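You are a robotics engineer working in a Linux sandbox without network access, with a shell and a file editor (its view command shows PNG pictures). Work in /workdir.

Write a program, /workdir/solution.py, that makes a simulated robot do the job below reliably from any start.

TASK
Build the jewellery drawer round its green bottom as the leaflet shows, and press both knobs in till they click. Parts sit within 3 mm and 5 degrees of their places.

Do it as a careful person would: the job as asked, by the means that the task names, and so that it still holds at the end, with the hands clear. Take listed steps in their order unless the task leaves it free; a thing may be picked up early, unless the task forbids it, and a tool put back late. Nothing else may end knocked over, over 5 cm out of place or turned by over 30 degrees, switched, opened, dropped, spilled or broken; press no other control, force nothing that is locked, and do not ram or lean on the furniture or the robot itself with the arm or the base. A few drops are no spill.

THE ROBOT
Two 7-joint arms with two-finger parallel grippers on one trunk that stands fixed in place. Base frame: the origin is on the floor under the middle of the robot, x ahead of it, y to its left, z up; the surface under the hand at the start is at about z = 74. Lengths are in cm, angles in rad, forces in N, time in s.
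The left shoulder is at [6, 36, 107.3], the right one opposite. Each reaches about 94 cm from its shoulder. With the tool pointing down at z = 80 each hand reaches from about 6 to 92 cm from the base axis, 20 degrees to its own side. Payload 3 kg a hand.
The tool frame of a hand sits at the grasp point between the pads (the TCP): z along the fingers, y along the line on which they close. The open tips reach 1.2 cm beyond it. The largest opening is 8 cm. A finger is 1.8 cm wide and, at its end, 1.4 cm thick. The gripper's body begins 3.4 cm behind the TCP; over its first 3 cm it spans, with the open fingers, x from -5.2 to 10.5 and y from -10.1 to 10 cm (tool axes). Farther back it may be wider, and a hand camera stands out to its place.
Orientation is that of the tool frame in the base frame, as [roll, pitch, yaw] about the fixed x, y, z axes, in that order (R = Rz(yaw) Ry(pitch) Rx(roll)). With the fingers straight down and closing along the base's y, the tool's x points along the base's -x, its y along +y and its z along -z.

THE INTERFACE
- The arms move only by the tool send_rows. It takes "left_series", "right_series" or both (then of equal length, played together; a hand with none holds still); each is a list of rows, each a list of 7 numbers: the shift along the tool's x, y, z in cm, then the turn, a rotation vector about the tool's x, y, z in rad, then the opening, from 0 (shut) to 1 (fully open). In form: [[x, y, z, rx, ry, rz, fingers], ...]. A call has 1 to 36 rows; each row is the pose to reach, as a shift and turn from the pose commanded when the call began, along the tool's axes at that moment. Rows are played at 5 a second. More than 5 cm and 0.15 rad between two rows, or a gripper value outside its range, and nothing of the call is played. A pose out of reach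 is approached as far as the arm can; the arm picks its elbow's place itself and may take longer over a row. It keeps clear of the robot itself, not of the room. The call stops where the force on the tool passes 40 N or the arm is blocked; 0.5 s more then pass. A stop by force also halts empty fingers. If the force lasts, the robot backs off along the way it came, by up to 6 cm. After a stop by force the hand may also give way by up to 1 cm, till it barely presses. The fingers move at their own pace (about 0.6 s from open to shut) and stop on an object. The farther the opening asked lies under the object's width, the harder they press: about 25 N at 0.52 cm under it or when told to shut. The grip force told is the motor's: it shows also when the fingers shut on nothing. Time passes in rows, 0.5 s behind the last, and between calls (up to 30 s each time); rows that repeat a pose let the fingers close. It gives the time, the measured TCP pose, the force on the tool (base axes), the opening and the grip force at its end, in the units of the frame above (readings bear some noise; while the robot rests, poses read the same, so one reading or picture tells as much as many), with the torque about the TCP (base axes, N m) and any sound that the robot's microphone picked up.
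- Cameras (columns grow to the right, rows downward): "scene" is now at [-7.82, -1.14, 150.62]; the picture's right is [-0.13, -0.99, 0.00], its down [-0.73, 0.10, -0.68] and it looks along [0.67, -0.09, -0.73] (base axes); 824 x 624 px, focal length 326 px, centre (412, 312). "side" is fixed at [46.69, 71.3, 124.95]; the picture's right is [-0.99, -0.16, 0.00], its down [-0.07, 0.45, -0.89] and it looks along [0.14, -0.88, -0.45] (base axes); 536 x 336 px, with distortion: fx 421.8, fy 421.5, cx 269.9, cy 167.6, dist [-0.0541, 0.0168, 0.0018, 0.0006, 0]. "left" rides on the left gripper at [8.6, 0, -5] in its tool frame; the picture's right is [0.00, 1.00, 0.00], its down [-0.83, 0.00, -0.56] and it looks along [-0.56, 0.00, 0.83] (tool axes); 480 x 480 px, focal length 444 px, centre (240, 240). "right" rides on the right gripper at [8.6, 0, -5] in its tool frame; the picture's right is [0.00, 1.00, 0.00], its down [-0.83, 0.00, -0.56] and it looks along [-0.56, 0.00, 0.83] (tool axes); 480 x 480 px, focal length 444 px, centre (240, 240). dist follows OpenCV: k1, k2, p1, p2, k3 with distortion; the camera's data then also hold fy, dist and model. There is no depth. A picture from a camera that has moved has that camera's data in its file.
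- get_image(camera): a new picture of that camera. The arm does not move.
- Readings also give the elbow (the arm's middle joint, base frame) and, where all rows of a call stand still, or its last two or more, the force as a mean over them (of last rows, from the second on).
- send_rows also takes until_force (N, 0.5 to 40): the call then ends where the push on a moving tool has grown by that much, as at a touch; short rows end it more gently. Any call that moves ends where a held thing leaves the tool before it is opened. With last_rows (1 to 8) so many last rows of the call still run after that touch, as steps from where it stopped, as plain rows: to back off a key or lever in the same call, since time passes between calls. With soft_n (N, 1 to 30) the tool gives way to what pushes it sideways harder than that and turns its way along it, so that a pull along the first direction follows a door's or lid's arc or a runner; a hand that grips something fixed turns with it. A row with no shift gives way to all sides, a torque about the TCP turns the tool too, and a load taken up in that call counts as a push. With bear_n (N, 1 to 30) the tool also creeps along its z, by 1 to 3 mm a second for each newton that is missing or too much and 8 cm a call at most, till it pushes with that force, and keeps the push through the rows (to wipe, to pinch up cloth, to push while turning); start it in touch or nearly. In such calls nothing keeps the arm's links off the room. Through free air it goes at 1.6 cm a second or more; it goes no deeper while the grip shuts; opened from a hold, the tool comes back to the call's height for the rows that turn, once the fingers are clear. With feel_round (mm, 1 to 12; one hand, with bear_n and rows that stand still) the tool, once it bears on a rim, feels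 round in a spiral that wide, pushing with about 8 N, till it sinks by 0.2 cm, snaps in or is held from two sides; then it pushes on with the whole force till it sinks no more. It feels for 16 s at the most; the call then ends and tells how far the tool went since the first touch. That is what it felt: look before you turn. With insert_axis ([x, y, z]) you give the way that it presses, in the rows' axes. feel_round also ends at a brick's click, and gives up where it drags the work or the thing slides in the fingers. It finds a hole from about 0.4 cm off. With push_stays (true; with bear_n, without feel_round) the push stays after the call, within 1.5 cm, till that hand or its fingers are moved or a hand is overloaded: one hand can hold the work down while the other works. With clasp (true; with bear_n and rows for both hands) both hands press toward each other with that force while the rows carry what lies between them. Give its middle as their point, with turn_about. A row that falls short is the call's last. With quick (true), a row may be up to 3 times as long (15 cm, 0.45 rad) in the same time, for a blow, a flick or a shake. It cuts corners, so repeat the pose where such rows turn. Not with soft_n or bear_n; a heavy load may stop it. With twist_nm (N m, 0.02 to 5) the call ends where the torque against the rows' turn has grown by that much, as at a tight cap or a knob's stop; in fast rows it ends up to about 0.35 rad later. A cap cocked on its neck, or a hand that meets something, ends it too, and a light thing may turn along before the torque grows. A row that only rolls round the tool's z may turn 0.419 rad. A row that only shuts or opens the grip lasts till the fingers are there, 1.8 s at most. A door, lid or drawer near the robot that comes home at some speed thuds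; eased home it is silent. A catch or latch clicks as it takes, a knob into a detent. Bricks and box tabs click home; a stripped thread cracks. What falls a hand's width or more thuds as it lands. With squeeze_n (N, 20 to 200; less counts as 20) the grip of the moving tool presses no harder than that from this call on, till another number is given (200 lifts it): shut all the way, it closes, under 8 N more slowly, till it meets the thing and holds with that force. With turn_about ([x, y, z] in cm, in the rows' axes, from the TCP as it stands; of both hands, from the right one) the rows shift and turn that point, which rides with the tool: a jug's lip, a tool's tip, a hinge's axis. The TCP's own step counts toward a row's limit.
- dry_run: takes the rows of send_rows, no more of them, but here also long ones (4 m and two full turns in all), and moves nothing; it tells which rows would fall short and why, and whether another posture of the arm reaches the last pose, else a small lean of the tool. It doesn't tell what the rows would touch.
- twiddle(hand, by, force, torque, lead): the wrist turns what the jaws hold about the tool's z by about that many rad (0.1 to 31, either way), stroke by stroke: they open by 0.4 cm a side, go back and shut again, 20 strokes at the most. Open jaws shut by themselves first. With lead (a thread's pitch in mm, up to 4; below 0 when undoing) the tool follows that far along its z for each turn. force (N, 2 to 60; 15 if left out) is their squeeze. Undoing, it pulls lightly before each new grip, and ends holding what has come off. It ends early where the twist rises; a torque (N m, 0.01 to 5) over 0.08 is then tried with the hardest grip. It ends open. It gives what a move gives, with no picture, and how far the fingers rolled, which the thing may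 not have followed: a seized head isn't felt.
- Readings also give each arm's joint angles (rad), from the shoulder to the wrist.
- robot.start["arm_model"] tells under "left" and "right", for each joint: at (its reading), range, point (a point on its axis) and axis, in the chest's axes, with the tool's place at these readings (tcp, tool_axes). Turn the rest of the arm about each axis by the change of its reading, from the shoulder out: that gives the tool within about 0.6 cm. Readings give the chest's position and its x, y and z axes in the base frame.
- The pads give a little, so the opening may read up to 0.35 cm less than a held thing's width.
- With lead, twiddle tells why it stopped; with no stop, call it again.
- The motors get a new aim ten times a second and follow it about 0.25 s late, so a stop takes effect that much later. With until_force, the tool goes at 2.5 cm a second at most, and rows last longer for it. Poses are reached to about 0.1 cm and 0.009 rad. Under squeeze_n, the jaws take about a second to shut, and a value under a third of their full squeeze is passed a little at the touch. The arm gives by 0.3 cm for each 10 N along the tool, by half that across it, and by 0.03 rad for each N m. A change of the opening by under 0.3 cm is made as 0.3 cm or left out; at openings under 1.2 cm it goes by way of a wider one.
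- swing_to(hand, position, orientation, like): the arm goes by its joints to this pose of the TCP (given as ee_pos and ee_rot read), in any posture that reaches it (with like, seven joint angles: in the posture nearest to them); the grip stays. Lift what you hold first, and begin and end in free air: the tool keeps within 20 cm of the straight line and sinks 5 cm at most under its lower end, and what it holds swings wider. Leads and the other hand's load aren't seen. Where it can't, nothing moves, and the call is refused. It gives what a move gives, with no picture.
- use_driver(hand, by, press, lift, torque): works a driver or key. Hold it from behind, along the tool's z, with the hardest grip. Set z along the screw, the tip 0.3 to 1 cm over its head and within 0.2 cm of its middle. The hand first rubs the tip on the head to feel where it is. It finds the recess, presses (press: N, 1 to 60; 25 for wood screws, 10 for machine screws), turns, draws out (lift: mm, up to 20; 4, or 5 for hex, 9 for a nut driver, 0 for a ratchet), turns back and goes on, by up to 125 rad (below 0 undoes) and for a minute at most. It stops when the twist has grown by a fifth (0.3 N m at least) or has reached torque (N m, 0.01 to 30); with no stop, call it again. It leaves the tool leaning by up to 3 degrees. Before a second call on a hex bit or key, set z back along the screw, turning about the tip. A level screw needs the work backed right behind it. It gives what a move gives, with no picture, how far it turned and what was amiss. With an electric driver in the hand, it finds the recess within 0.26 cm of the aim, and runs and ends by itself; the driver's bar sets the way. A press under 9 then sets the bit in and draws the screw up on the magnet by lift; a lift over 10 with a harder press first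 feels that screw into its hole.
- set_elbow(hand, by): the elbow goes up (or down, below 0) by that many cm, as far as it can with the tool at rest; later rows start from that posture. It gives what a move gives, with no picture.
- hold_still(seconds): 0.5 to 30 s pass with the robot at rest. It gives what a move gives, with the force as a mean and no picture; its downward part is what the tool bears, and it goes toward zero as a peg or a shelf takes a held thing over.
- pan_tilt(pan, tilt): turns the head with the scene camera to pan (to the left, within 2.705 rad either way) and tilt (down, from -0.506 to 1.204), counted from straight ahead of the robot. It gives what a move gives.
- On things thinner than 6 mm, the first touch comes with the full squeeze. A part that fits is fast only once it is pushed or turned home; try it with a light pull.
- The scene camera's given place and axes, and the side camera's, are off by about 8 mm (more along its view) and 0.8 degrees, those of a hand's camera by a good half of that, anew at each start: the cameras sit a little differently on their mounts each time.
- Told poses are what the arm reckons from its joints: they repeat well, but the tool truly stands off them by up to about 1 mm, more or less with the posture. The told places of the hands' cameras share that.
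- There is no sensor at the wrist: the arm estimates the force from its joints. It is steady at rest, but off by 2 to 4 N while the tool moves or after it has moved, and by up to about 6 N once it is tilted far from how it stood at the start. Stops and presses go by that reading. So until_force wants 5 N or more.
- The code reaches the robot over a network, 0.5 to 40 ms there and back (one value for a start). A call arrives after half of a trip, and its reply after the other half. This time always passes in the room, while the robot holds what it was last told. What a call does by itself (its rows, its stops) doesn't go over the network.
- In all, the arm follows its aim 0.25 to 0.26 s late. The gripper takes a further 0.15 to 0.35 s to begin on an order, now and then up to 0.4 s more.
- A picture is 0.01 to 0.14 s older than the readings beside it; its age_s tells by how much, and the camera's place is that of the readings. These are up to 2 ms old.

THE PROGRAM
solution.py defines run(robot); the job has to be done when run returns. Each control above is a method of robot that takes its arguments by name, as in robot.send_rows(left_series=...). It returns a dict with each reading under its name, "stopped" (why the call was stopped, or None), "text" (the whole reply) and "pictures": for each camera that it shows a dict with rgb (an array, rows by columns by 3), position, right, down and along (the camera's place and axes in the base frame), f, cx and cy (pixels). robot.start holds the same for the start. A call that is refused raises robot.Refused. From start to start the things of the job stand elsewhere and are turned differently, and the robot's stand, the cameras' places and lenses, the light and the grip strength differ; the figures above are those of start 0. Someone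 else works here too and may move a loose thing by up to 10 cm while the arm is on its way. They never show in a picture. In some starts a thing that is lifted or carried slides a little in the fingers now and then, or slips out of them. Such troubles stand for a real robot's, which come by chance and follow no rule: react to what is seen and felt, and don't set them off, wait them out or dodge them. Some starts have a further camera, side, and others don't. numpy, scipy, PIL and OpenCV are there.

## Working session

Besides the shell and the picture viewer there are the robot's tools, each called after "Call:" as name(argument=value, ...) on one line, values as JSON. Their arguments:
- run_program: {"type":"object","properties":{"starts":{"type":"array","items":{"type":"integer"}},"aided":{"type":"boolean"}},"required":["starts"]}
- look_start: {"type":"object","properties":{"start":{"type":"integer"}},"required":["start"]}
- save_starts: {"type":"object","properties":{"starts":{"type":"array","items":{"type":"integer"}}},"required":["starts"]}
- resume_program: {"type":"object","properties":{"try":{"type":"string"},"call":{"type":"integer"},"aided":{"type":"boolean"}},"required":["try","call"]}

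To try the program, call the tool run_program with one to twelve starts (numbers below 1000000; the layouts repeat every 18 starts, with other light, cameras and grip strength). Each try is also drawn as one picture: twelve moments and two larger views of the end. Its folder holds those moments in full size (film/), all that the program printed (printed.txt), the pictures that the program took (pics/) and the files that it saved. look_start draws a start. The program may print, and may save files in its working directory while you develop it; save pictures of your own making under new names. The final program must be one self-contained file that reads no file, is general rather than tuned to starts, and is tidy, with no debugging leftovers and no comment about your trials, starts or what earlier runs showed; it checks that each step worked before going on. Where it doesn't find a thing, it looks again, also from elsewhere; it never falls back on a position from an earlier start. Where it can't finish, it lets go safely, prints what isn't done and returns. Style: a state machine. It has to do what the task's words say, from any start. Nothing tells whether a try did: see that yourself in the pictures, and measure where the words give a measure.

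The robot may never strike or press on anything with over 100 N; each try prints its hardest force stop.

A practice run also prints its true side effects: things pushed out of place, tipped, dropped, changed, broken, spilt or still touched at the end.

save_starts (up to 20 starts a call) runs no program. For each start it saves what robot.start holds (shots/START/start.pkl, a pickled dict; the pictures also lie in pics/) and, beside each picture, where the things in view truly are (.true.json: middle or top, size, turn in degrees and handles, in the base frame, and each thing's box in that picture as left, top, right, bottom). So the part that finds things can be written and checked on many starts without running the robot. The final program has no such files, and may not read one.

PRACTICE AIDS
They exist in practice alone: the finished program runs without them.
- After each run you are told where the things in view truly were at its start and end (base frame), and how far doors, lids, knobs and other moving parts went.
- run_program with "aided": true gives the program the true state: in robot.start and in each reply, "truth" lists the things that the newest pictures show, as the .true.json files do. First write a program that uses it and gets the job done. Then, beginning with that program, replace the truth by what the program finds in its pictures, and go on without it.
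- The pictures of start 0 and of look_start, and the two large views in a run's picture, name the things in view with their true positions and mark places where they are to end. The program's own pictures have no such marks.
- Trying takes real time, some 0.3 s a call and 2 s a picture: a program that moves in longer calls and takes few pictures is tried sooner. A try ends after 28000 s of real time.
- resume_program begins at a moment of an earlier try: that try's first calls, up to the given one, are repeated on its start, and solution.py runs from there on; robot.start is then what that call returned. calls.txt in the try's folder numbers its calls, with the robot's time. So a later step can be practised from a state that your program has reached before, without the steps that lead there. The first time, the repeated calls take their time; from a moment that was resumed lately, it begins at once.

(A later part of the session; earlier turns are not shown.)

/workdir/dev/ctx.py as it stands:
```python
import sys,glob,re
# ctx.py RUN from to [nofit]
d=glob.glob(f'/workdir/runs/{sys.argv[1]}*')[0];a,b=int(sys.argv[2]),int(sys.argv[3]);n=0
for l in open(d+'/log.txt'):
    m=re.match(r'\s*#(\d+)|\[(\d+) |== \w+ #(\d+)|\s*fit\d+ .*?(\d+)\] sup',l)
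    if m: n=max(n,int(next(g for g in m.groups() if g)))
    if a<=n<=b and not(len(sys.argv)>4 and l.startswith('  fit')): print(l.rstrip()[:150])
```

View /workdir/runs/020_start45/film.png

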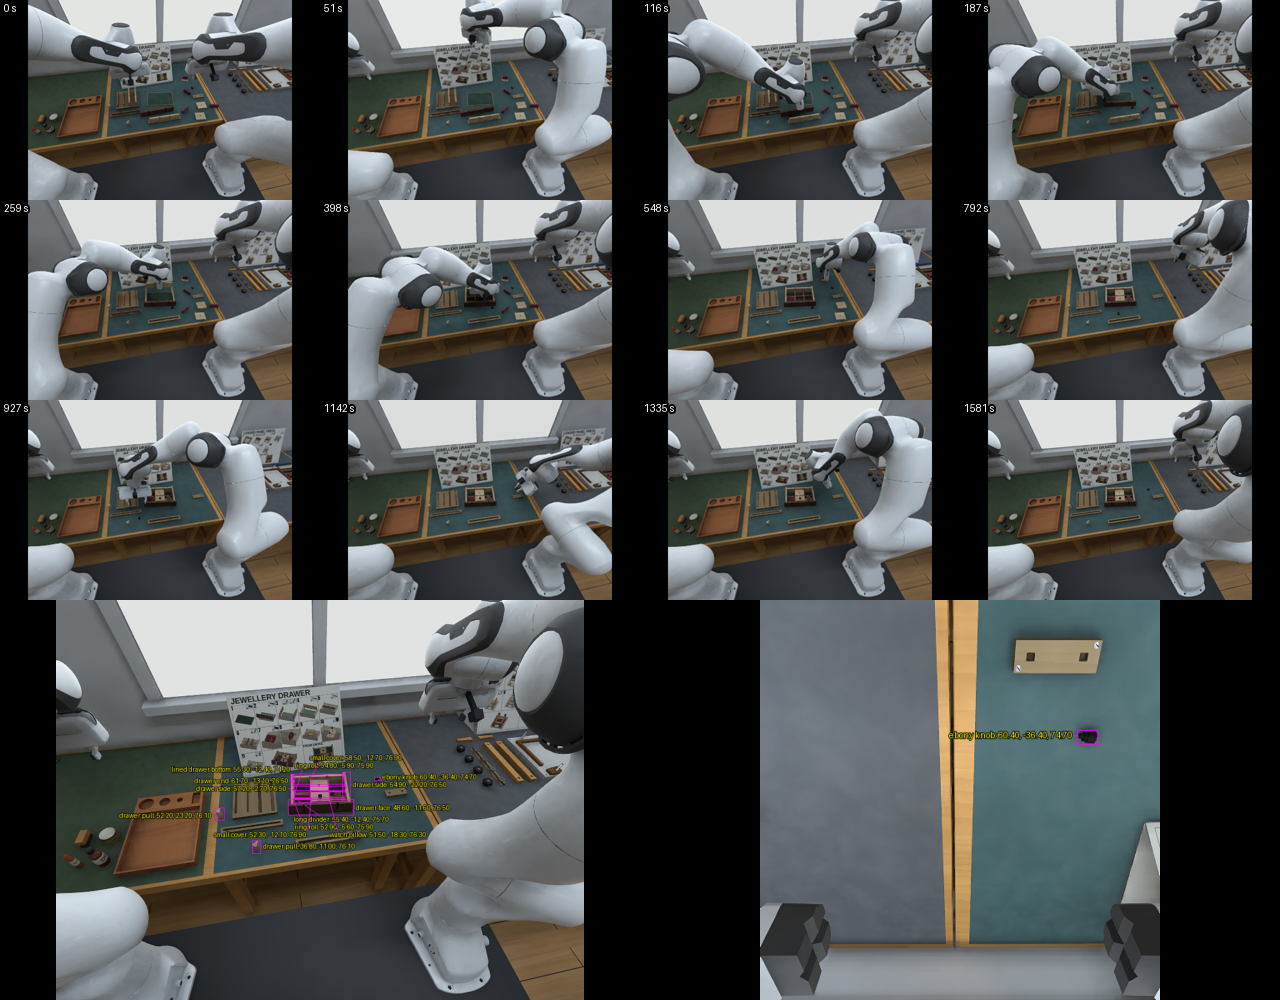

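```bash
cd /workdir && python3 dev/ctx.py 020_start45 742 840 | cut -c1-190
```

```text
  fit66 knob [742] sup 0.67/0.46 n 98 [-0.    0.    0.01] [-0. -0.  0.]
  fit67 knob [742] sup 0.67/0.45 n 88 [0.01 0.   0.01] [-0.    -0.017  0.   ]
  fit68 knob [742] sup 0.66/0.46 n 98 [0.01 0.   0.01] [-0.    -0.012  0.   ]
  fit69 stand [740, 742] sup 0.46/0.51 n 253 [-0.3  -0.07 -0.05] [-0.     0.     0.001]
  #743 t947 r n2  p[ 51.19 -38.59  77.7 ] F[-0. -1.  2.] gap1.25
== lower #743
  #744 t949 r n6 until=7 p[ 51.16 -38.52  76.97] F[ 0. -1.  5.] gap1.25
== let_go #744
  #745 t951 r n6  p[ 51.14 -38.54  76.92] F[ 0. -1.  2.] gap1.75
  #746 t953 r n7  p[ 51.14 -38.51  80.63] F[-2. -1.  2.] gap1.75   FLIP [-1.614, 1.047, 1.15, 2.597, -2.621, 0.665, 1.621]
== plan #746
  #747 t954 r n3  p[ 51.16 -38.48  83.81] F[-0. -2.  2.] gap1.75   FLIP [-1.674, 0.979, 1.246, 2.628, -2.522, 0.628, 1.595]
  #748 t956 r n9  p[ 51.92 -49.93 106.04] F[-0.  0.  1.] gap7.99   FLIP [-2.0, 0.766, 1.901, 2.262, -0.757, 1.278, 0.281]
  #749 t960 r n0 hand=right posit=[52.0, -50.0, 106.0] orien=[3.141592653589793, 2.220446049250313e-16, 3.141592653589793] like=[-0.3, -0.1, 0.0, 2.3,
== pick #750 ('knob', 'right', 'back knob', 'lean 0.00', 'width 1.3 open 2.7', '')
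  #751 t963 r n9  p[ 51.72 -38.6   85.7 ] F[ 0.  0. -0.] gap7.99
  fit70 knob [752] sup 0.09/0.05 n 103 [0.3  0.04 0.02] [-0.     0.    -0.005]
[752 t963] pick: the knob is not where it was
== plan #752
== search #752
  #756 t965 r n7  p[ 53.82 -36.73 101.21] F[ 0.  1. -1.] gap7.99
  #758 t966 r n5  p[ 48.02 -42.52 100.81] F[ 0. -1. -1.] gap7.99
  #760 t968 r n6  p[ 40.17 -50.4   95.79] F[ 0. -0.  0.] gap7.99
  #765 t971 r n10  p[ 62.87 -34.37  87.17] F[ 1.  0. -1.] gap7.99
  #767 t973 r n5  p[ 60.21 -37.    87.71] F[ 0. -0. -0.] gap7.99
  #769 t975 r n6  p[ 56.29 -40.94  86.32] F[ 0. -0.  0.] gap7.99
[770 t975] found the knob at [ 60.2 -36.8  74.9]
== plan #770
== check #770
  #773 t980 r n10  p[ 57.6  -10.24  94.45] F[ 2.  0. -1.] gap7.99
  #775 t982 r n5  p[ 53.74 -14.22  94.62] F[-0.  1.  0.] gap7.99
  fit71 15 [774, 776] sup 0.65/0.64 n 4242 [ 0.03 -0.04 -0.09] [ 0.     0.    -0.001]
  fit72 face [774, 776] sup 0.65/0.64 n 549 [-0.   -0.02 -0.01] [0.    0.    0.005]
  fit73 left side [774, 776] sup 0.70/0.57 n 362 [0.03 0.01 0.01] [-0.    -0.     0.005]
  fit74 right side [774, 776] sup 0.79/0.69 n 376 [ 0.03 -0.01 -0.05] [ 0.    -0.     0.003]
  fit75 end [774, 776] sup 0.82/0.74 n 493 [-0.02 -0.01  0.01] [ 0.     0.    -0.003]
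  fit76 roll [774, 776] sup 0.53/0.33 n 180 [ 0.05 -0.    0.02] [ 0.     0.    -0.003]
  fit77 roll [774, 776] sup 0.64/0.44 n 153 [0.04 0.01 0.02] [-0.     0.    -0.001]
  fit78 roll [774, 776] sup 0.64/0.45 n 145 [-0.03  0.01  0.02] [-0.     0.    -0.004]
  fit79 pillow [774, 776] sup 0.59/0.51 n 339 [-0.1   0.01 -0.05] [-0. -0.  0.]
  fit80 cover [774, 776] sup 0.85/0.77 n 258 [ 0.02 -0.01 -0.01] [-0.     0.     0.001]
  fit81 cover [774, 776] sup 0.67/0.61 n 404 [ 0.02  0.03 -0.02] [-0.     0.    -0.003]
  fit82 knob [774, 776] sup 0.72/0.71 n 159 [ 0.   -0.01  0.01] [-0.    -0.    -0.004]
== plan #776
== pick #777 ('knob', 'right', None, 'lean 0.25', 'width 1.3 open 2.7', '')
  #778 t986 r n17  p[ 58.68 -34.78  84.21] F[0. 0. 1.] gap7.99
  fit83 knob [779] sup 0.68/0.63 n 119 [-0.06  0.25 -0.04] [-0.    -0.     0.007]
  #780 t989 r n8  p[ 59.44 -35.67  78.56] F[0. 0. 1.] gap2.66
  fit84 knob [779, 781] sup 0.66/0.60 n 235 [ 0.07 -0.08 -0.17] [-0.    -0.    -0.007]
  #782 t990 r n3  p[ 59.69 -35.97  77.57] F[-0. -1.  2.] gap2.66
  #783 t992 r n9 until=8 p[ 60.03 -36.36  75.5 ] F[ 0. -1.  1.] gap2.66
  #784 t994 r n6 squee=60 p[ 60.03 -36.37  75.49] F[ 0. -1.  1.] gap1.27
  fit85 knob [785] sup 0.66/0.45 n 100 [-0.11  0.02 -0.17] [-0.    -0.001 -0.   ]
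  fit86 knob [785] sup 0.67/0.49 n 103 [-0.01  0.01 -0.16] [-0.045 -0.034  0.   ]
  fit87 knob [785] sup 0.68/0.48 n 103 [ 0.   -0.01 -0.  ] [-0.008 -0.007  0.   ]
  #786 t996 r n4  p[ 60.04 -36.37  76.67] F[ 0. -0.  1.] gap1.27
== set_down #786
  fit88 knob [787] sup 0.70/0.51 n 102 [ 0.01  0.01 -0.  ] [ 0. -0.  0.]
  #788 t997 r n4  p[ 59.99 -36.41  82.29] F[ 1. -1. -0.] gap1.27
  #789 t1000 r n11  p[ 60.2  -36.65  82.33] F[ 1. -0. -1.] gap1.27
  #790 t1002 r n7  p[ 60.03 -36.62  77.41] F[ 1.  0. -2.] gap1.27
  #791 t1004 r n13 until=6 p[ 60.08 -36.63  75.53] F[ 2.  1. -2.] gap1.27 stopped in row 12: TOUCH
== let_go #791
  #792 t1006 r n6  p[ 60.07 -36.63  75.54] F[ 2.  1. -2.] gap2.28
  #793 t1009 r n9  p[ 60.07 -36.68  80.59] F[ 2.  0. -1.] gap2.28
  #796 t1010 r n3  p[ 59.98 -36.63  83.81] F[ 1. -0. -1.] gap2.28
  #797 t1012 r n5  p[ 59.84 -40.08  86.94] F[ 1.  1. -0.] gap7.99
  #799 t1014 r n8  p[ 58.81 -34.76  87.29] F[ 0. -0.  0.] gap7.99
  fit89 knob [798, 800] sup 0.72/0.64 n 192 [0.24 0.   0.  ] [-0.     0.    -0.139]
== plan #800
== pick #801 ('knob', 'right', None, 'lean 0.65', 'width 1.3 open 2.7', '')
  #802 t1019 r n22  p[ 61.07 -30.3   83.78] F[ 0. -1. -0.] gap7.99
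  #803 t1020 r n3  p[ 61.11 -30.29  82.63] F[-0. -0.  1.] gap7.99
  fit90 knob [804] sup 0.73/0.62 n 101 [ 0.1  -0.35 -0.01] [-0.     0.    -0.004]
  #805 t1022 r n9  p[ 60.73 -34.05  78.  ] F[ 1. -0.  1.] gap2.69
  fit91 knob [804, 806] sup 0.75/0.67 n 198 [-0.01 -0.05 -0.15] [ 0. -0. -0.]
  #807 t1023 r n3  p[ 60.64 -34.7   77.15] F[ 1. -0.  0.] gap2.69
  #808 t1026 r n9 until=8 p[ 60.49 -36.02  75.51] F[-1. -1.  4.] gap2.70
  #809 t1028 r n6 squee=60 p[ 60.5  -36.    75.51] F[-1. -0.  4.] gap1.25
  fit92 knob [810] sup 0.71/0.48 n 93 [ 0.04 -0.03 -0.03] [-0.  0.  0.]
  fit93 knob [810] sup 0.71/0.47 n 89 [-0.    0.   -0.03] [ 0.021 -0.003  0.   ]
  fit94 knob [810] sup 0.70/0.48 n 100 [ 0.    0.   -0.01] [-0.018  0.003  0.   ]
  #811 t1029 r n4  p[ 60.43 -36.02  76.61] F[ 0. -1. -0.] gap1.25
== approach #811
  #812 t1031 r n5  p[ 60.45 -36.08  82.92] F[ 0. -2.  0.] gap1.25
  #813 t1034 r n12  p[ 51.73 -44.2   82.96] F[ 2.  1. -1.] gap1.25
  #814 t1035 r n3  p[ 51.69 -44.23  82.19] F[ 1.  0. -0.] gap1.25
  fit95 knob [815] sup 0.85/0.59 n 98 [ 0.02  0.   -0.02] [-0.    -0.001 -0.   ]
  fit96 stand [815] sup 0.78/0.77 n 144 [ 0.31  0.2  -0.25] [0.    0.    0.001]
== align #815
  #816 t1037 r n8  p[ 51.97 -43.98  78.11] F[ 0. -1. -1.] gap1.25
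  fit97 knob [817] sup 0.66/0.41 n 98 [0.03 0.   0.01] [-0.    -0.001 -0.   ]
  fit98 stand [815, 817] sup 0.30/0.21 n 206 [ 0.05  0.26 -0.06] [-0.     0.    -0.003]
[817 t1037] align: the place for the knob is not where it was
== put_back #817
== set_down #817
  fit99 knob [818] sup 0.65/0.42 n 98 [0.03 0.   0.01] [-0.    -0.001 -0.   ]
  fit100 knob [818] sup 0.66/0.41 n 89 [ 0.03 -0.    0.01] [-0.015 -0.001 -0.   ]
  fit101 knob [818] sup 0.66/0.43 n 98 [0.03 0.04 0.02] [-0.019 -0.001 -0.   ]
  #819 t1038 r n4  p[ 51.96 -43.94  82.96] F[ 2. -0. -2.] gap1.25
  #820 t1042 r n12  p[ 60.38 -36.03  82.92] F[-0. -2.  0.] gap1.25
  #821 t1045 r n7  p[ 60.39 -36.01  77.49] F[ 0. -0.  0.] gap1.25
  #822 t1048 r n13 until=6 p[ 60.47 -36.    75.52] F[ 0. -0.  0.] gap1.25 stopped in row 13: TOUCH
== let_go #822
  #823 t1050 r n6  p[ 60.47 -36.    75.52] F[ 0. -0.  0.] gap2.24
  #824 t1052 r n9  p[ 60.43 -36.02  80.6 ] F[ 0. -0. -0.] gap2.24
  #827 t1053 r n3  p[ 60.45 -35.96  83.82] F[ 0. -1.  0.] gap2.24
  #828 t1054 r n4  p[ 61.   -33.38  86.9 ] F[0. 0. 0.] gap7.99
  #830 t1056 r n8  p[ 60.34 -37.15  87.4 ] F[-0. -0.  0.] gap7.99
  fit102 knob [829, 831] sup 0.73/0.71 n 207 [ 0.09  0.09 -0.13] [-0.     0.     0.011]
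== plan #831
== review #831
  #832 t1058 r n6  p[ 60.33 -37.09 105.05] F[-0.  0. -0.] gap7.99
  #833 t1061 r n9  p[ 52.   -49.95 105.99] F[ 0. -0. -1.] gap5.00
  #834 t1062 l n2  p[ 51.76  49.9  106.5 ] F[ 0. -1.  2.] gap7.97
  #835 t1063 l n2  p[ 51.76  49.9  106.5 ] F[ 0. -1.  2.] gap4.97
  #836 t1065 r n8  p[ 45.96 -38.35 104.54] F[ 1. -0. -2.] gap5.00
  #838 t1067 r n6  p[ 60.05 -37.44 104.74] F[ 1.  1. -2.] gap5.00
  #840 t1068 r n5  p[ 69.73 -34.21 105.85] F[ 1.  1. -1.] gap5.00
```

```bash
cd /workdir && export OMP_NUM_THREADS=1 OPENBLAS_NUM_THREADS=1 && cat dev/dbg.py && python3 dev/ctx.py 020_start45 664 745 | cut -c1-170
```

```text
exec(open('/workdir/dev/off.py').read())
def things_of(ds): return [Thing(k,p,None if c is None else Shape([Hull(h) for h in c]),st) for k,p,c,st in ds]
class Run:
    def __init__(s,pre):
        s.dir=glob.glob(f'/workdir/runs/{pre}*')[0];d=pickle.load(open(s.dir+'/debug.pkl','rb'));s.V,s.F,s.S=d['views'],d['fits'],d['snaps'];s.arms={n:FA(n) for n in('left','right')}
    def view(s,n):
        d=s.V[n];a=s.arms[d['hand']];a.pose=d['tool'];a.gap=d['gap'];a.mat=d['mat']
        if n>44 or not np.allclose(d['correction'],np.eye(4)): a.correction=d['correction']
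        T=d['told'];return View(dict(rgb=cv2.imread(s.dir+'/v%04d.jpg'%n)[...,::-1],f=d['f'],cx=d['cx'],cy=d['cy'],position=T[:3,3],right=T[:3,0],down=T[:3,1],along=T[:3,2]),a)
    def fit(s,k):
        f=s.F[k];V=[s.view(n) for n in f['views']]
        for v,l in zip(V,f['loads']):
            if l: v.load=things_of(l)[0]
        return things_of(f['things']),V,things_of(f['scene']),f
    def show(s,i,crop=480,gain=1.3,**o):
        T,V,S,f=s.fit(i);return [overlay(v,T,S,crop=crop,gain=gain,**o) for v in V]
    def raw(s,n,gain=1.3): return (255*(cv2.imread(s.dir+'/v%04d.jpg'%n)/255.)**(1/gain)).astype(np.uint8)
def sheet(ims,cols=3,f='/workdir/tmp/a.png'):
    h=max(i.shape[0] for i in ims);w=max(i.shape[1] for i in ims);ims=[cv2.copyMakeBorder(i,0,h-i.shape[0]+2,0,w-i.shape[1]+2,cv2.BORDER_CONSTANT) for i in ims]
    ims+=[ims[0]*0]*(-len(ims)%cols);cv2.imwrite(f,np.vstack([np.hstack(ims[i:i+cols]) for i in range(0,len(ims),cols)]))
class Rb:
    class Refused(Exception): pass
    def dry_run(s,**k): return {'text':'ok'}
def job_at(R,n):
    d=R.S[n];r=Rb();r.start=pickle.load(open('/workdir/shots/0/start.pkl','rb'));J=Job(r)
    for a,v in zip(J.arms,d['arms']): vars(a).update(v);a.robot=r;a.load=None;a.joints=[0]*7
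    J.fixed,J.loose=things_of(d['fixed']),things_of(d['loose']);J.built=dict(zip(d['built'],things_of(d['built'].values())))
    J.mat=Hull(d['mat']);vars(J).update(d['plain']);J.missing=[J.loose[i] if i>=0 else J.bottom for i in d['missing']];J.pending=[State(p) for p in d['pending']]
    return J
  #664 t841 r n6  p[ 52.55 -38.54  80.61] F[ 3.  0. -4.] gap1.83
== plan #664
== pick #665 ('knob', 'right', 'front knob', 'lean 0.00', 'width 1.3 open 2.7', '')
  #666 t842 r n3  p[ 52.59 -38.56  83.81] F[ 2. -0. -4.] gap1.83
  #667 t849 r n30  p[ 51.84 -38.59  85.74] F[-0. -1.  0.] gap7.99   FLIP [-1.485, 0.771, 1.34, 2.445, -1.101, 0.859, -2.457]
  fit20 knob [668] sup 0.67/0.61 n 99 [0.4  0.17 0.03] [ 0.    -0.    -0.428]
  #669 t851 r n10  p[ 52.17 -38.42  79.92] F[ 1. -0.  1.] gap2.73
  fit21 knob [668, 670] sup 0.63/0.61 n 192 [-0.12 -0.02 -0.2 ] [ 0.    -0.     0.027]
  #671 t852 r n3  p[ 52.07 -38.41  78.93] F[-1.  1.  1.] gap2.73
  #672 t855 r n9 until=8 p[ 52.06 -38.38  76.7 ] F[-0.  0. -0.] gap2.73
  #673 t857 r n6 squee=60 p[ 52.05 -38.39  76.7 ] F[-0. -0. -0.] gap1.27
  fit22 knob [674] sup 0.71/0.33 n 57 [ 0.17 -0.02 -0.13] [-0.    -0.001 -0.   ]
  fit23 knob [674] sup 0.77/0.43 n 60 [ 0.1  -0.02 -0.08] [-0.019 -0.044  0.   ]
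  fit24 knob [674] sup 0.80/0.44 n 58 [-0.02  0.02 -0.02] [ 0.042  0.098 -0.   ]
  #675 t858 r n4  p[ 52.04 -38.39  77.88] F[ 0. -0. -0.] gap1.27
== approach #675
  #676 t860 r n4  p[ 52.04 -38.37  83.01] F[ 1.  0. -0.] gap1.27   FLIP [-1.372, 0.742, 1.211, 2.428, -1.122, 0.782, -2.032]
  #677 t862 r n11  p[ 51.99 -12.02  84.54] F[-1.  1.  1.] gap1.27   FLIP [-0.745, 0.846, 1.211, 2.241, -1.091, 0.909, -1.838]
  fit25 knob [678] sup 0.78/0.57 n 86 [-0.   -0.03  0.  ] [-0.     0.001 -0.   ]
  fit26 14 [678] sup 0.59/0.49 n 795 [ 0.21 -0.02 -0.21] [0. 0. 0.]
== align #678
  #679 t864 r n8  p[ 52.18 -12.08  80.47] F[-0.  0.  0.] gap1.27
  fit27 knob [680] sup 0.57/0.28 n 87 [-0.   -0.04 -0.01] [-0.001  0.001 -0.   ]
  fit28 knob [680] sup 0.59/0.28 n 85 [-0.01 -0.04 -0.01] [ 0.002  0.023 -0.   ]
  fit29 knob [680] sup 0.58/0.26 n 85 [ 0.09 -0.05  0.08] [ 0.003  0.033 -0.   ]
  fit30 14 [678, 680] sup 0.55/0.45 n 1436 [ 0.01 -0.   -0.2 ] [0.    0.    0.001]
  #681 t866 r n2  p[ 52.18 -12.08  79.98] F[-0. -1.  0.] gap1.27
  #682 t866 r n2  p[ 52.26 -12.09  80.  ] F[-0. -0.  0.] gap1.27
  #683 t867 r n2  p[ 52.16 -12.08  79.99] F[-0. -0.  0.] gap1.27
  #684 t868 r n2  p[ 52.17 -12.08  79.99] F[-0. -0.  0.] gap1.27
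  #685 t869 r n2  p[ 52.24 -12.11  80.01] F[-0. -0.  0.] gap1.27
== lower #685
  #686 t871 r n5 until=7 p[ 52.27 -12.13  79.28] F[0. 0. 0.] gap1.27
  #687 t872 r n5 until=7 p[ 52.2  -12.07  78.98] F[ 0. -1.  2.] gap1.26 stopped in row 5: TOUCH
  fit31 knob [688] sup 0.46/0.23 n 59 [ 0.   -0.03 -0.01] [-0.  0. -0.]
  fit32 knob [688] sup 0.48/0.22 n 79 [ 0.11 -0.04  0.1 ] [-0.013 -0.109  0.   ]
  fit33 knob [688] sup 0.49/0.22 n 76 [ 0.05 -0.03  0.07] [ 0.005  0.041 -0.   ]
== snap_in #688
  #689 t875 r n21 until=20 p[ 52.26 -12.07  78.68] F[1. 0. 3.] gap1.27 stopped in row 12: TOUCH heard: snap
== let_go #689
  #690 t877 r n6  p[ 52.18 -12.03  78.63] F[ 1. -0.  1.] gap1.88
  #691 t879 r n5  p[ 52.17 -12.09  81.07] F[0. 1. 0.] gap1.88   FLIP [-0.67, 0.869, 1.103, 2.224, -1.155, 0.843, -1.805]
== check #691
  #692 t880 r n2  p[ 52.18 -12.13  83.77] F[ 1. -0.  0.] gap1.88   FLIP [-0.717, 0.827, 1.171, 2.241, -1.093, 0.869, -1.836]
  #693 t886 r n28  p[ 51.94 -49.93 106.02] F[ 0.  0. -0.] gap7.99   FLIP [-2.239, 0.443, 2.033, 2.29, -0.445, 1.105, 0.044]
  #694 t890 r n0 hand=right posit=[52.0, -50.0, 106.0] orien=[3.141592653589793, 2.220446049250313e-16, 3.141592653589793] like=[-0.3, -0.1, 0.0, 2.3,
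  #697 t893 r n12  p[ 58.68 -12.53  94.42] F[ 2.  0. -3.] gap7.99
  #699 t895 r n8  p[ 51.25 -15.04  94.06] F[1. 0. 0.] gap7.99
  fit34 15 [698, 700] sup 0.64/0.62 n 4046 [-0.21 -0.03 -0.12] [ 0.    -0.    -0.001]
  fit35 face [698, 700] sup 0.63/0.61 n 563 [-0.   -0.01  0.01] [-0.    -0.     0.004]
  fit36 left side [698, 700] sup 0.69/0.54 n 335 [0.02 0.01 0.  ] [-0.    -0.     0.006]
  fit37 right side [698, 700] sup 0.76/0.65 n 386 [ 0.03 -0.01 -0.06] [ 0.    -0.     0.002]
  fit38 end [698, 700] sup 0.80/0.69 n 494 [-0.04 -0.    0.05] [ 0.     0.    -0.003]
  fit39 roll [698, 700] sup 0.57/0.39 n 172 [ 0.07 -0.01  0.02] [-0.     0.    -0.003]
  fit40 roll [698, 700] sup 0.61/0.32 n 179 [ 0.06 -0.01  0.05] [-0.     0.    -0.005]
  fit41 roll [698, 700] sup 0.59/0.35 n 129 [-0.   -0.01  0.04] [-0.     0.    -0.002]
  fit42 pillow [698, 700] sup 0.56/0.50 n 292 [-0.08  0.   -0.01] [ 0.    -0.     0.001]
  fit43 cover [698, 700] sup 0.79/0.73 n 231 [-0.    0.   -0.01] [-0.    -0.     0.001]
  fit44 cover [698, 700] sup 0.71/0.67 n 399 [ 0.01  0.04 -0.  ] [-0.     0.    -0.003]
  fit45 knob [698, 700] sup 0.70/0.67 n 163 [ 0.01 -0.04  0.  ] [-0.     0.    -0.043]
  fit46 knob [698, 700] sup 0.71/0.68 n 163 [-0.02 -0.03  0.04] [-0.038  0.01  -0.085]
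  fit47 knob [698, 700] sup 0.72/0.68 n 164 [-0.01 -0.01  0.01] [-0.01   0.008 -0.008]
  fit48 knob [698, 700] sup 0.71/0.65 n 167 [-0. -0. -0.] [-0.006  0.003 -0.006]
  fit49 knob [698, 700] sup 0.71/0.68 n 168 [-0. -0. -0.] [-0.002 -0.    -0.005]
  FLAW front knob: off [0.04 0.01 0.  ] turned 0.002 support 0.70 free 0.71 rise 0.08 proud None
== plan #700
== pick #701 ('knob', 'right', None, 'lean 0.00', 'width 1.3 open 2.7', '')
  #702 t898 r n7  p[41.64 -9.16 84.34] F[1. 0. 1.] gap7.99
  fit50 knob [703] sup 0.83/0.80 n 116 [-0.13  0.02 -0.08] [ 0.     0.    -0.001]
  #704 t900 r n8  p[41.54 -9.21 78.54] F[-0.  0.  0.] gap2.65
  fit51 knob [703, 705] sup 0.79/0.75 n 235 [ 0.06  0.01 -0.21] [0.    0.    0.003]
  #706 t902 r n3  p[41.64 -9.16 77.55] F[-1. -0.  1.] gap2.65
  #707 t904 r n9 until=8 p[41.61 -9.2  75.36] F[-0.  1.  0.] gap2.65
  #708 t906 r n6 squee=60 p[41.61 -9.2  75.36] F[-0.  1.  0.] gap1.27
  fit52 knob [709] sup 0.67/0.42 n 96 [-0.12 -0.05 -0.1 ] [ 0.     0.001 -0.   ]
  fit53 knob [709] sup 0.77/0.50 n 103 [-0.11 -0.01 -0.04] [0.001 0.033 0.   ]
  fit54 knob [709] sup 0.79/0.50 n 103 [-0.04 -0.    0.03] [ 0.     0.008 -0.   ]
  #710 t907 r n4  p[41.58 -9.2  76.52] F[ 0.  0. -0.] gap1.27
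== set_down #710
  fit55 knob [711] sup 0.80/0.55 n 103 [0.   0.02 0.02] [ 0. -0. -0.]
  #712 t909 r n4  p[41.61 -9.21 82.31] F[ 0. -1.  0.] gap1.27
  #713 t910 r n5  p[40.09  4.07 82.24] F[0. 1. 1.] gap1.27
  #714 t912 r n7  p[40.06  4.08 77.37] F[ 0.  0. -0.] gap1.27
  #715 t915 r n13 until=6 p[40.14  4.08 75.32] F[ 1. -0. -0.] gap1.27 stopped in row 13: TOUCH
== let_go #715
  #716 t917 r n6  p[40.15  4.08 75.32] F[ 1. -0. -0.] gap2.27
  #717 t919 r n9  p[40.09  4.03 80.57] F[ 2. -0. -0.] gap2.27
  #720 t920 r n3  p[40.11  4.06 83.73] F[0. 0. 0.] gap2.27
  #721 t922 r n7  p[43.09  3.83 86.97] F[ 1.  0. -1.] gap7.99
  #723 t924 r n8  p[37.75  2.77 87.27] F[2. 0. 0.] gap7.99
  fit56 knob [722, 724] sup 0.76/0.73 n 211 [ 0.36 -0.05 -0.11] [-0.     0.    -0.001]
== plan #724
  #725 dry right hand would fall short: row 10, 11 (row 10: joint 5 at its end (1 is at the shoulder); short by 2.7 cm and 0.087 rad; no clear posture
== pick #726 ('knob', 'right', None, 'lean 0.65', 'width 1.3 open 2.7', '')
  #727 t926 r n7  p[46.19  3.9  83.82] F[ 2.  0. -1.] gap7.99
  #728 t928 r n3  p[46.16  3.95 82.63] F[ 2.  1. -1.] gap7.99
  fit57 knob [729] sup 0.74/0.66 n 101 [-0.06  0.04 -0.01] [0.    0.    0.001]
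  #730 t930 r n8  p[42.6   3.97 78.  ] F[ 2. -0. -2.] gap2.72
  fit58 knob [729, 731] sup 0.73/0.68 n 198 [-0.03 -0.   -0.14] [-0.  0.  0.]
  #732 t931 r n3  p[42.02  4.   77.18] F[ 2.  0. -2.] gap2.72
  #733 t933 r n9 until=8 p[40.75  3.96 75.51] F[ 2. -1.  1.] gap2.72
  #734 t935 r n6 squee=60 p[40.69  4.01 75.52] F[1. 0. 1.] gap1.25
  fit59 knob [735] sup 0.76/0.52 n 92 [-0.09 -0.08 -0.01] [-0.  0.  0.]
  fit60 knob [735] sup 0.76/0.53 n 99 [-0.   -0.   -0.01] [-0.     0.017  0.   ]
  fit61 knob [735] sup 0.76/0.53 n 99 [ 0.    0.   -0.01] [0.    0.004 0.   ]
  #736 t937 r n4  p[40.71  3.94 76.64] F[ 1.  0. -2.] gap1.25
== approach #736
  #737 t938 r n5  p[40.66  3.95 83.  ] F[ 1. -0. -2.] gap1.25
  #738 t943 r n15  p[ 51.3  -38.48  83.07] F[-0. -1.  3.] gap1.25   FLIP [-1.445, 0.66, 1.136, 2.56, -2.679, 0.456, 2.04]
  #739 t944 r n3  p[ 51.22 -38.52  82.34] F[ 0. -2.  2.] gap1.25   FLIP [-1.445, 0.698, 1.122, 2.562, -2.679, 0.48, 2.007]
  fit62 knob [740] sup 0.67/0.44 n 98 [-0.    0.02 -0.01] [ 0. -0.  0.]
  fit63 knob [740] sup 0.66/0.43 n 97 [ 0.    0.02 -0.01] [ 0.    -0.006  0.   ]
  fit64 knob [740] sup 0.66/0.43 n 98 [-0.01  0.02 -0.01] [ 0.    -0.008  0.   ]
  fit65 stand [740] sup 0.78/0.61 n 142 [ 0.25  0.02 -0.22] [ 0. -0.  0.]
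== align #740
  #741 t946 r n8  p[ 51.46 -38.47  78.23] F[-0. -2.  3.] gap1.25
  fit66 knob [742] sup 0.67/0.46 n 98 [-0.    0.    0.01] [-0. -0.  0.]
  fit67 knob [742] sup 0.67/0.45 n 88 [0.01 0.   0.01] [-0.    -0.017  0.   ]
  fit68 knob [742] sup 0.66/0.46 n 98 [0.01 0.   0.01] [-0.    -0.012  0.   ]
  fit69 stand [740, 742] sup 0.46/0.51 n 253 [-0.3  -0.07 -0.05] [-0.     0.     0.001]
  #743 t947 r n2  p[ 51.19 -38.59  77.7 ] F[-0. -1.  2.] gap1.25
== lower #743
  #744 t949 r n6 until=7 p[ 51.16 -38.52  76.97] F[ 0. -1.  5.] gap1.25
== let_go #744
  #745 t951 r n6  p[ 51.14 -38.54  76.92] F[ 0. -1.  2.] gap1.75
```

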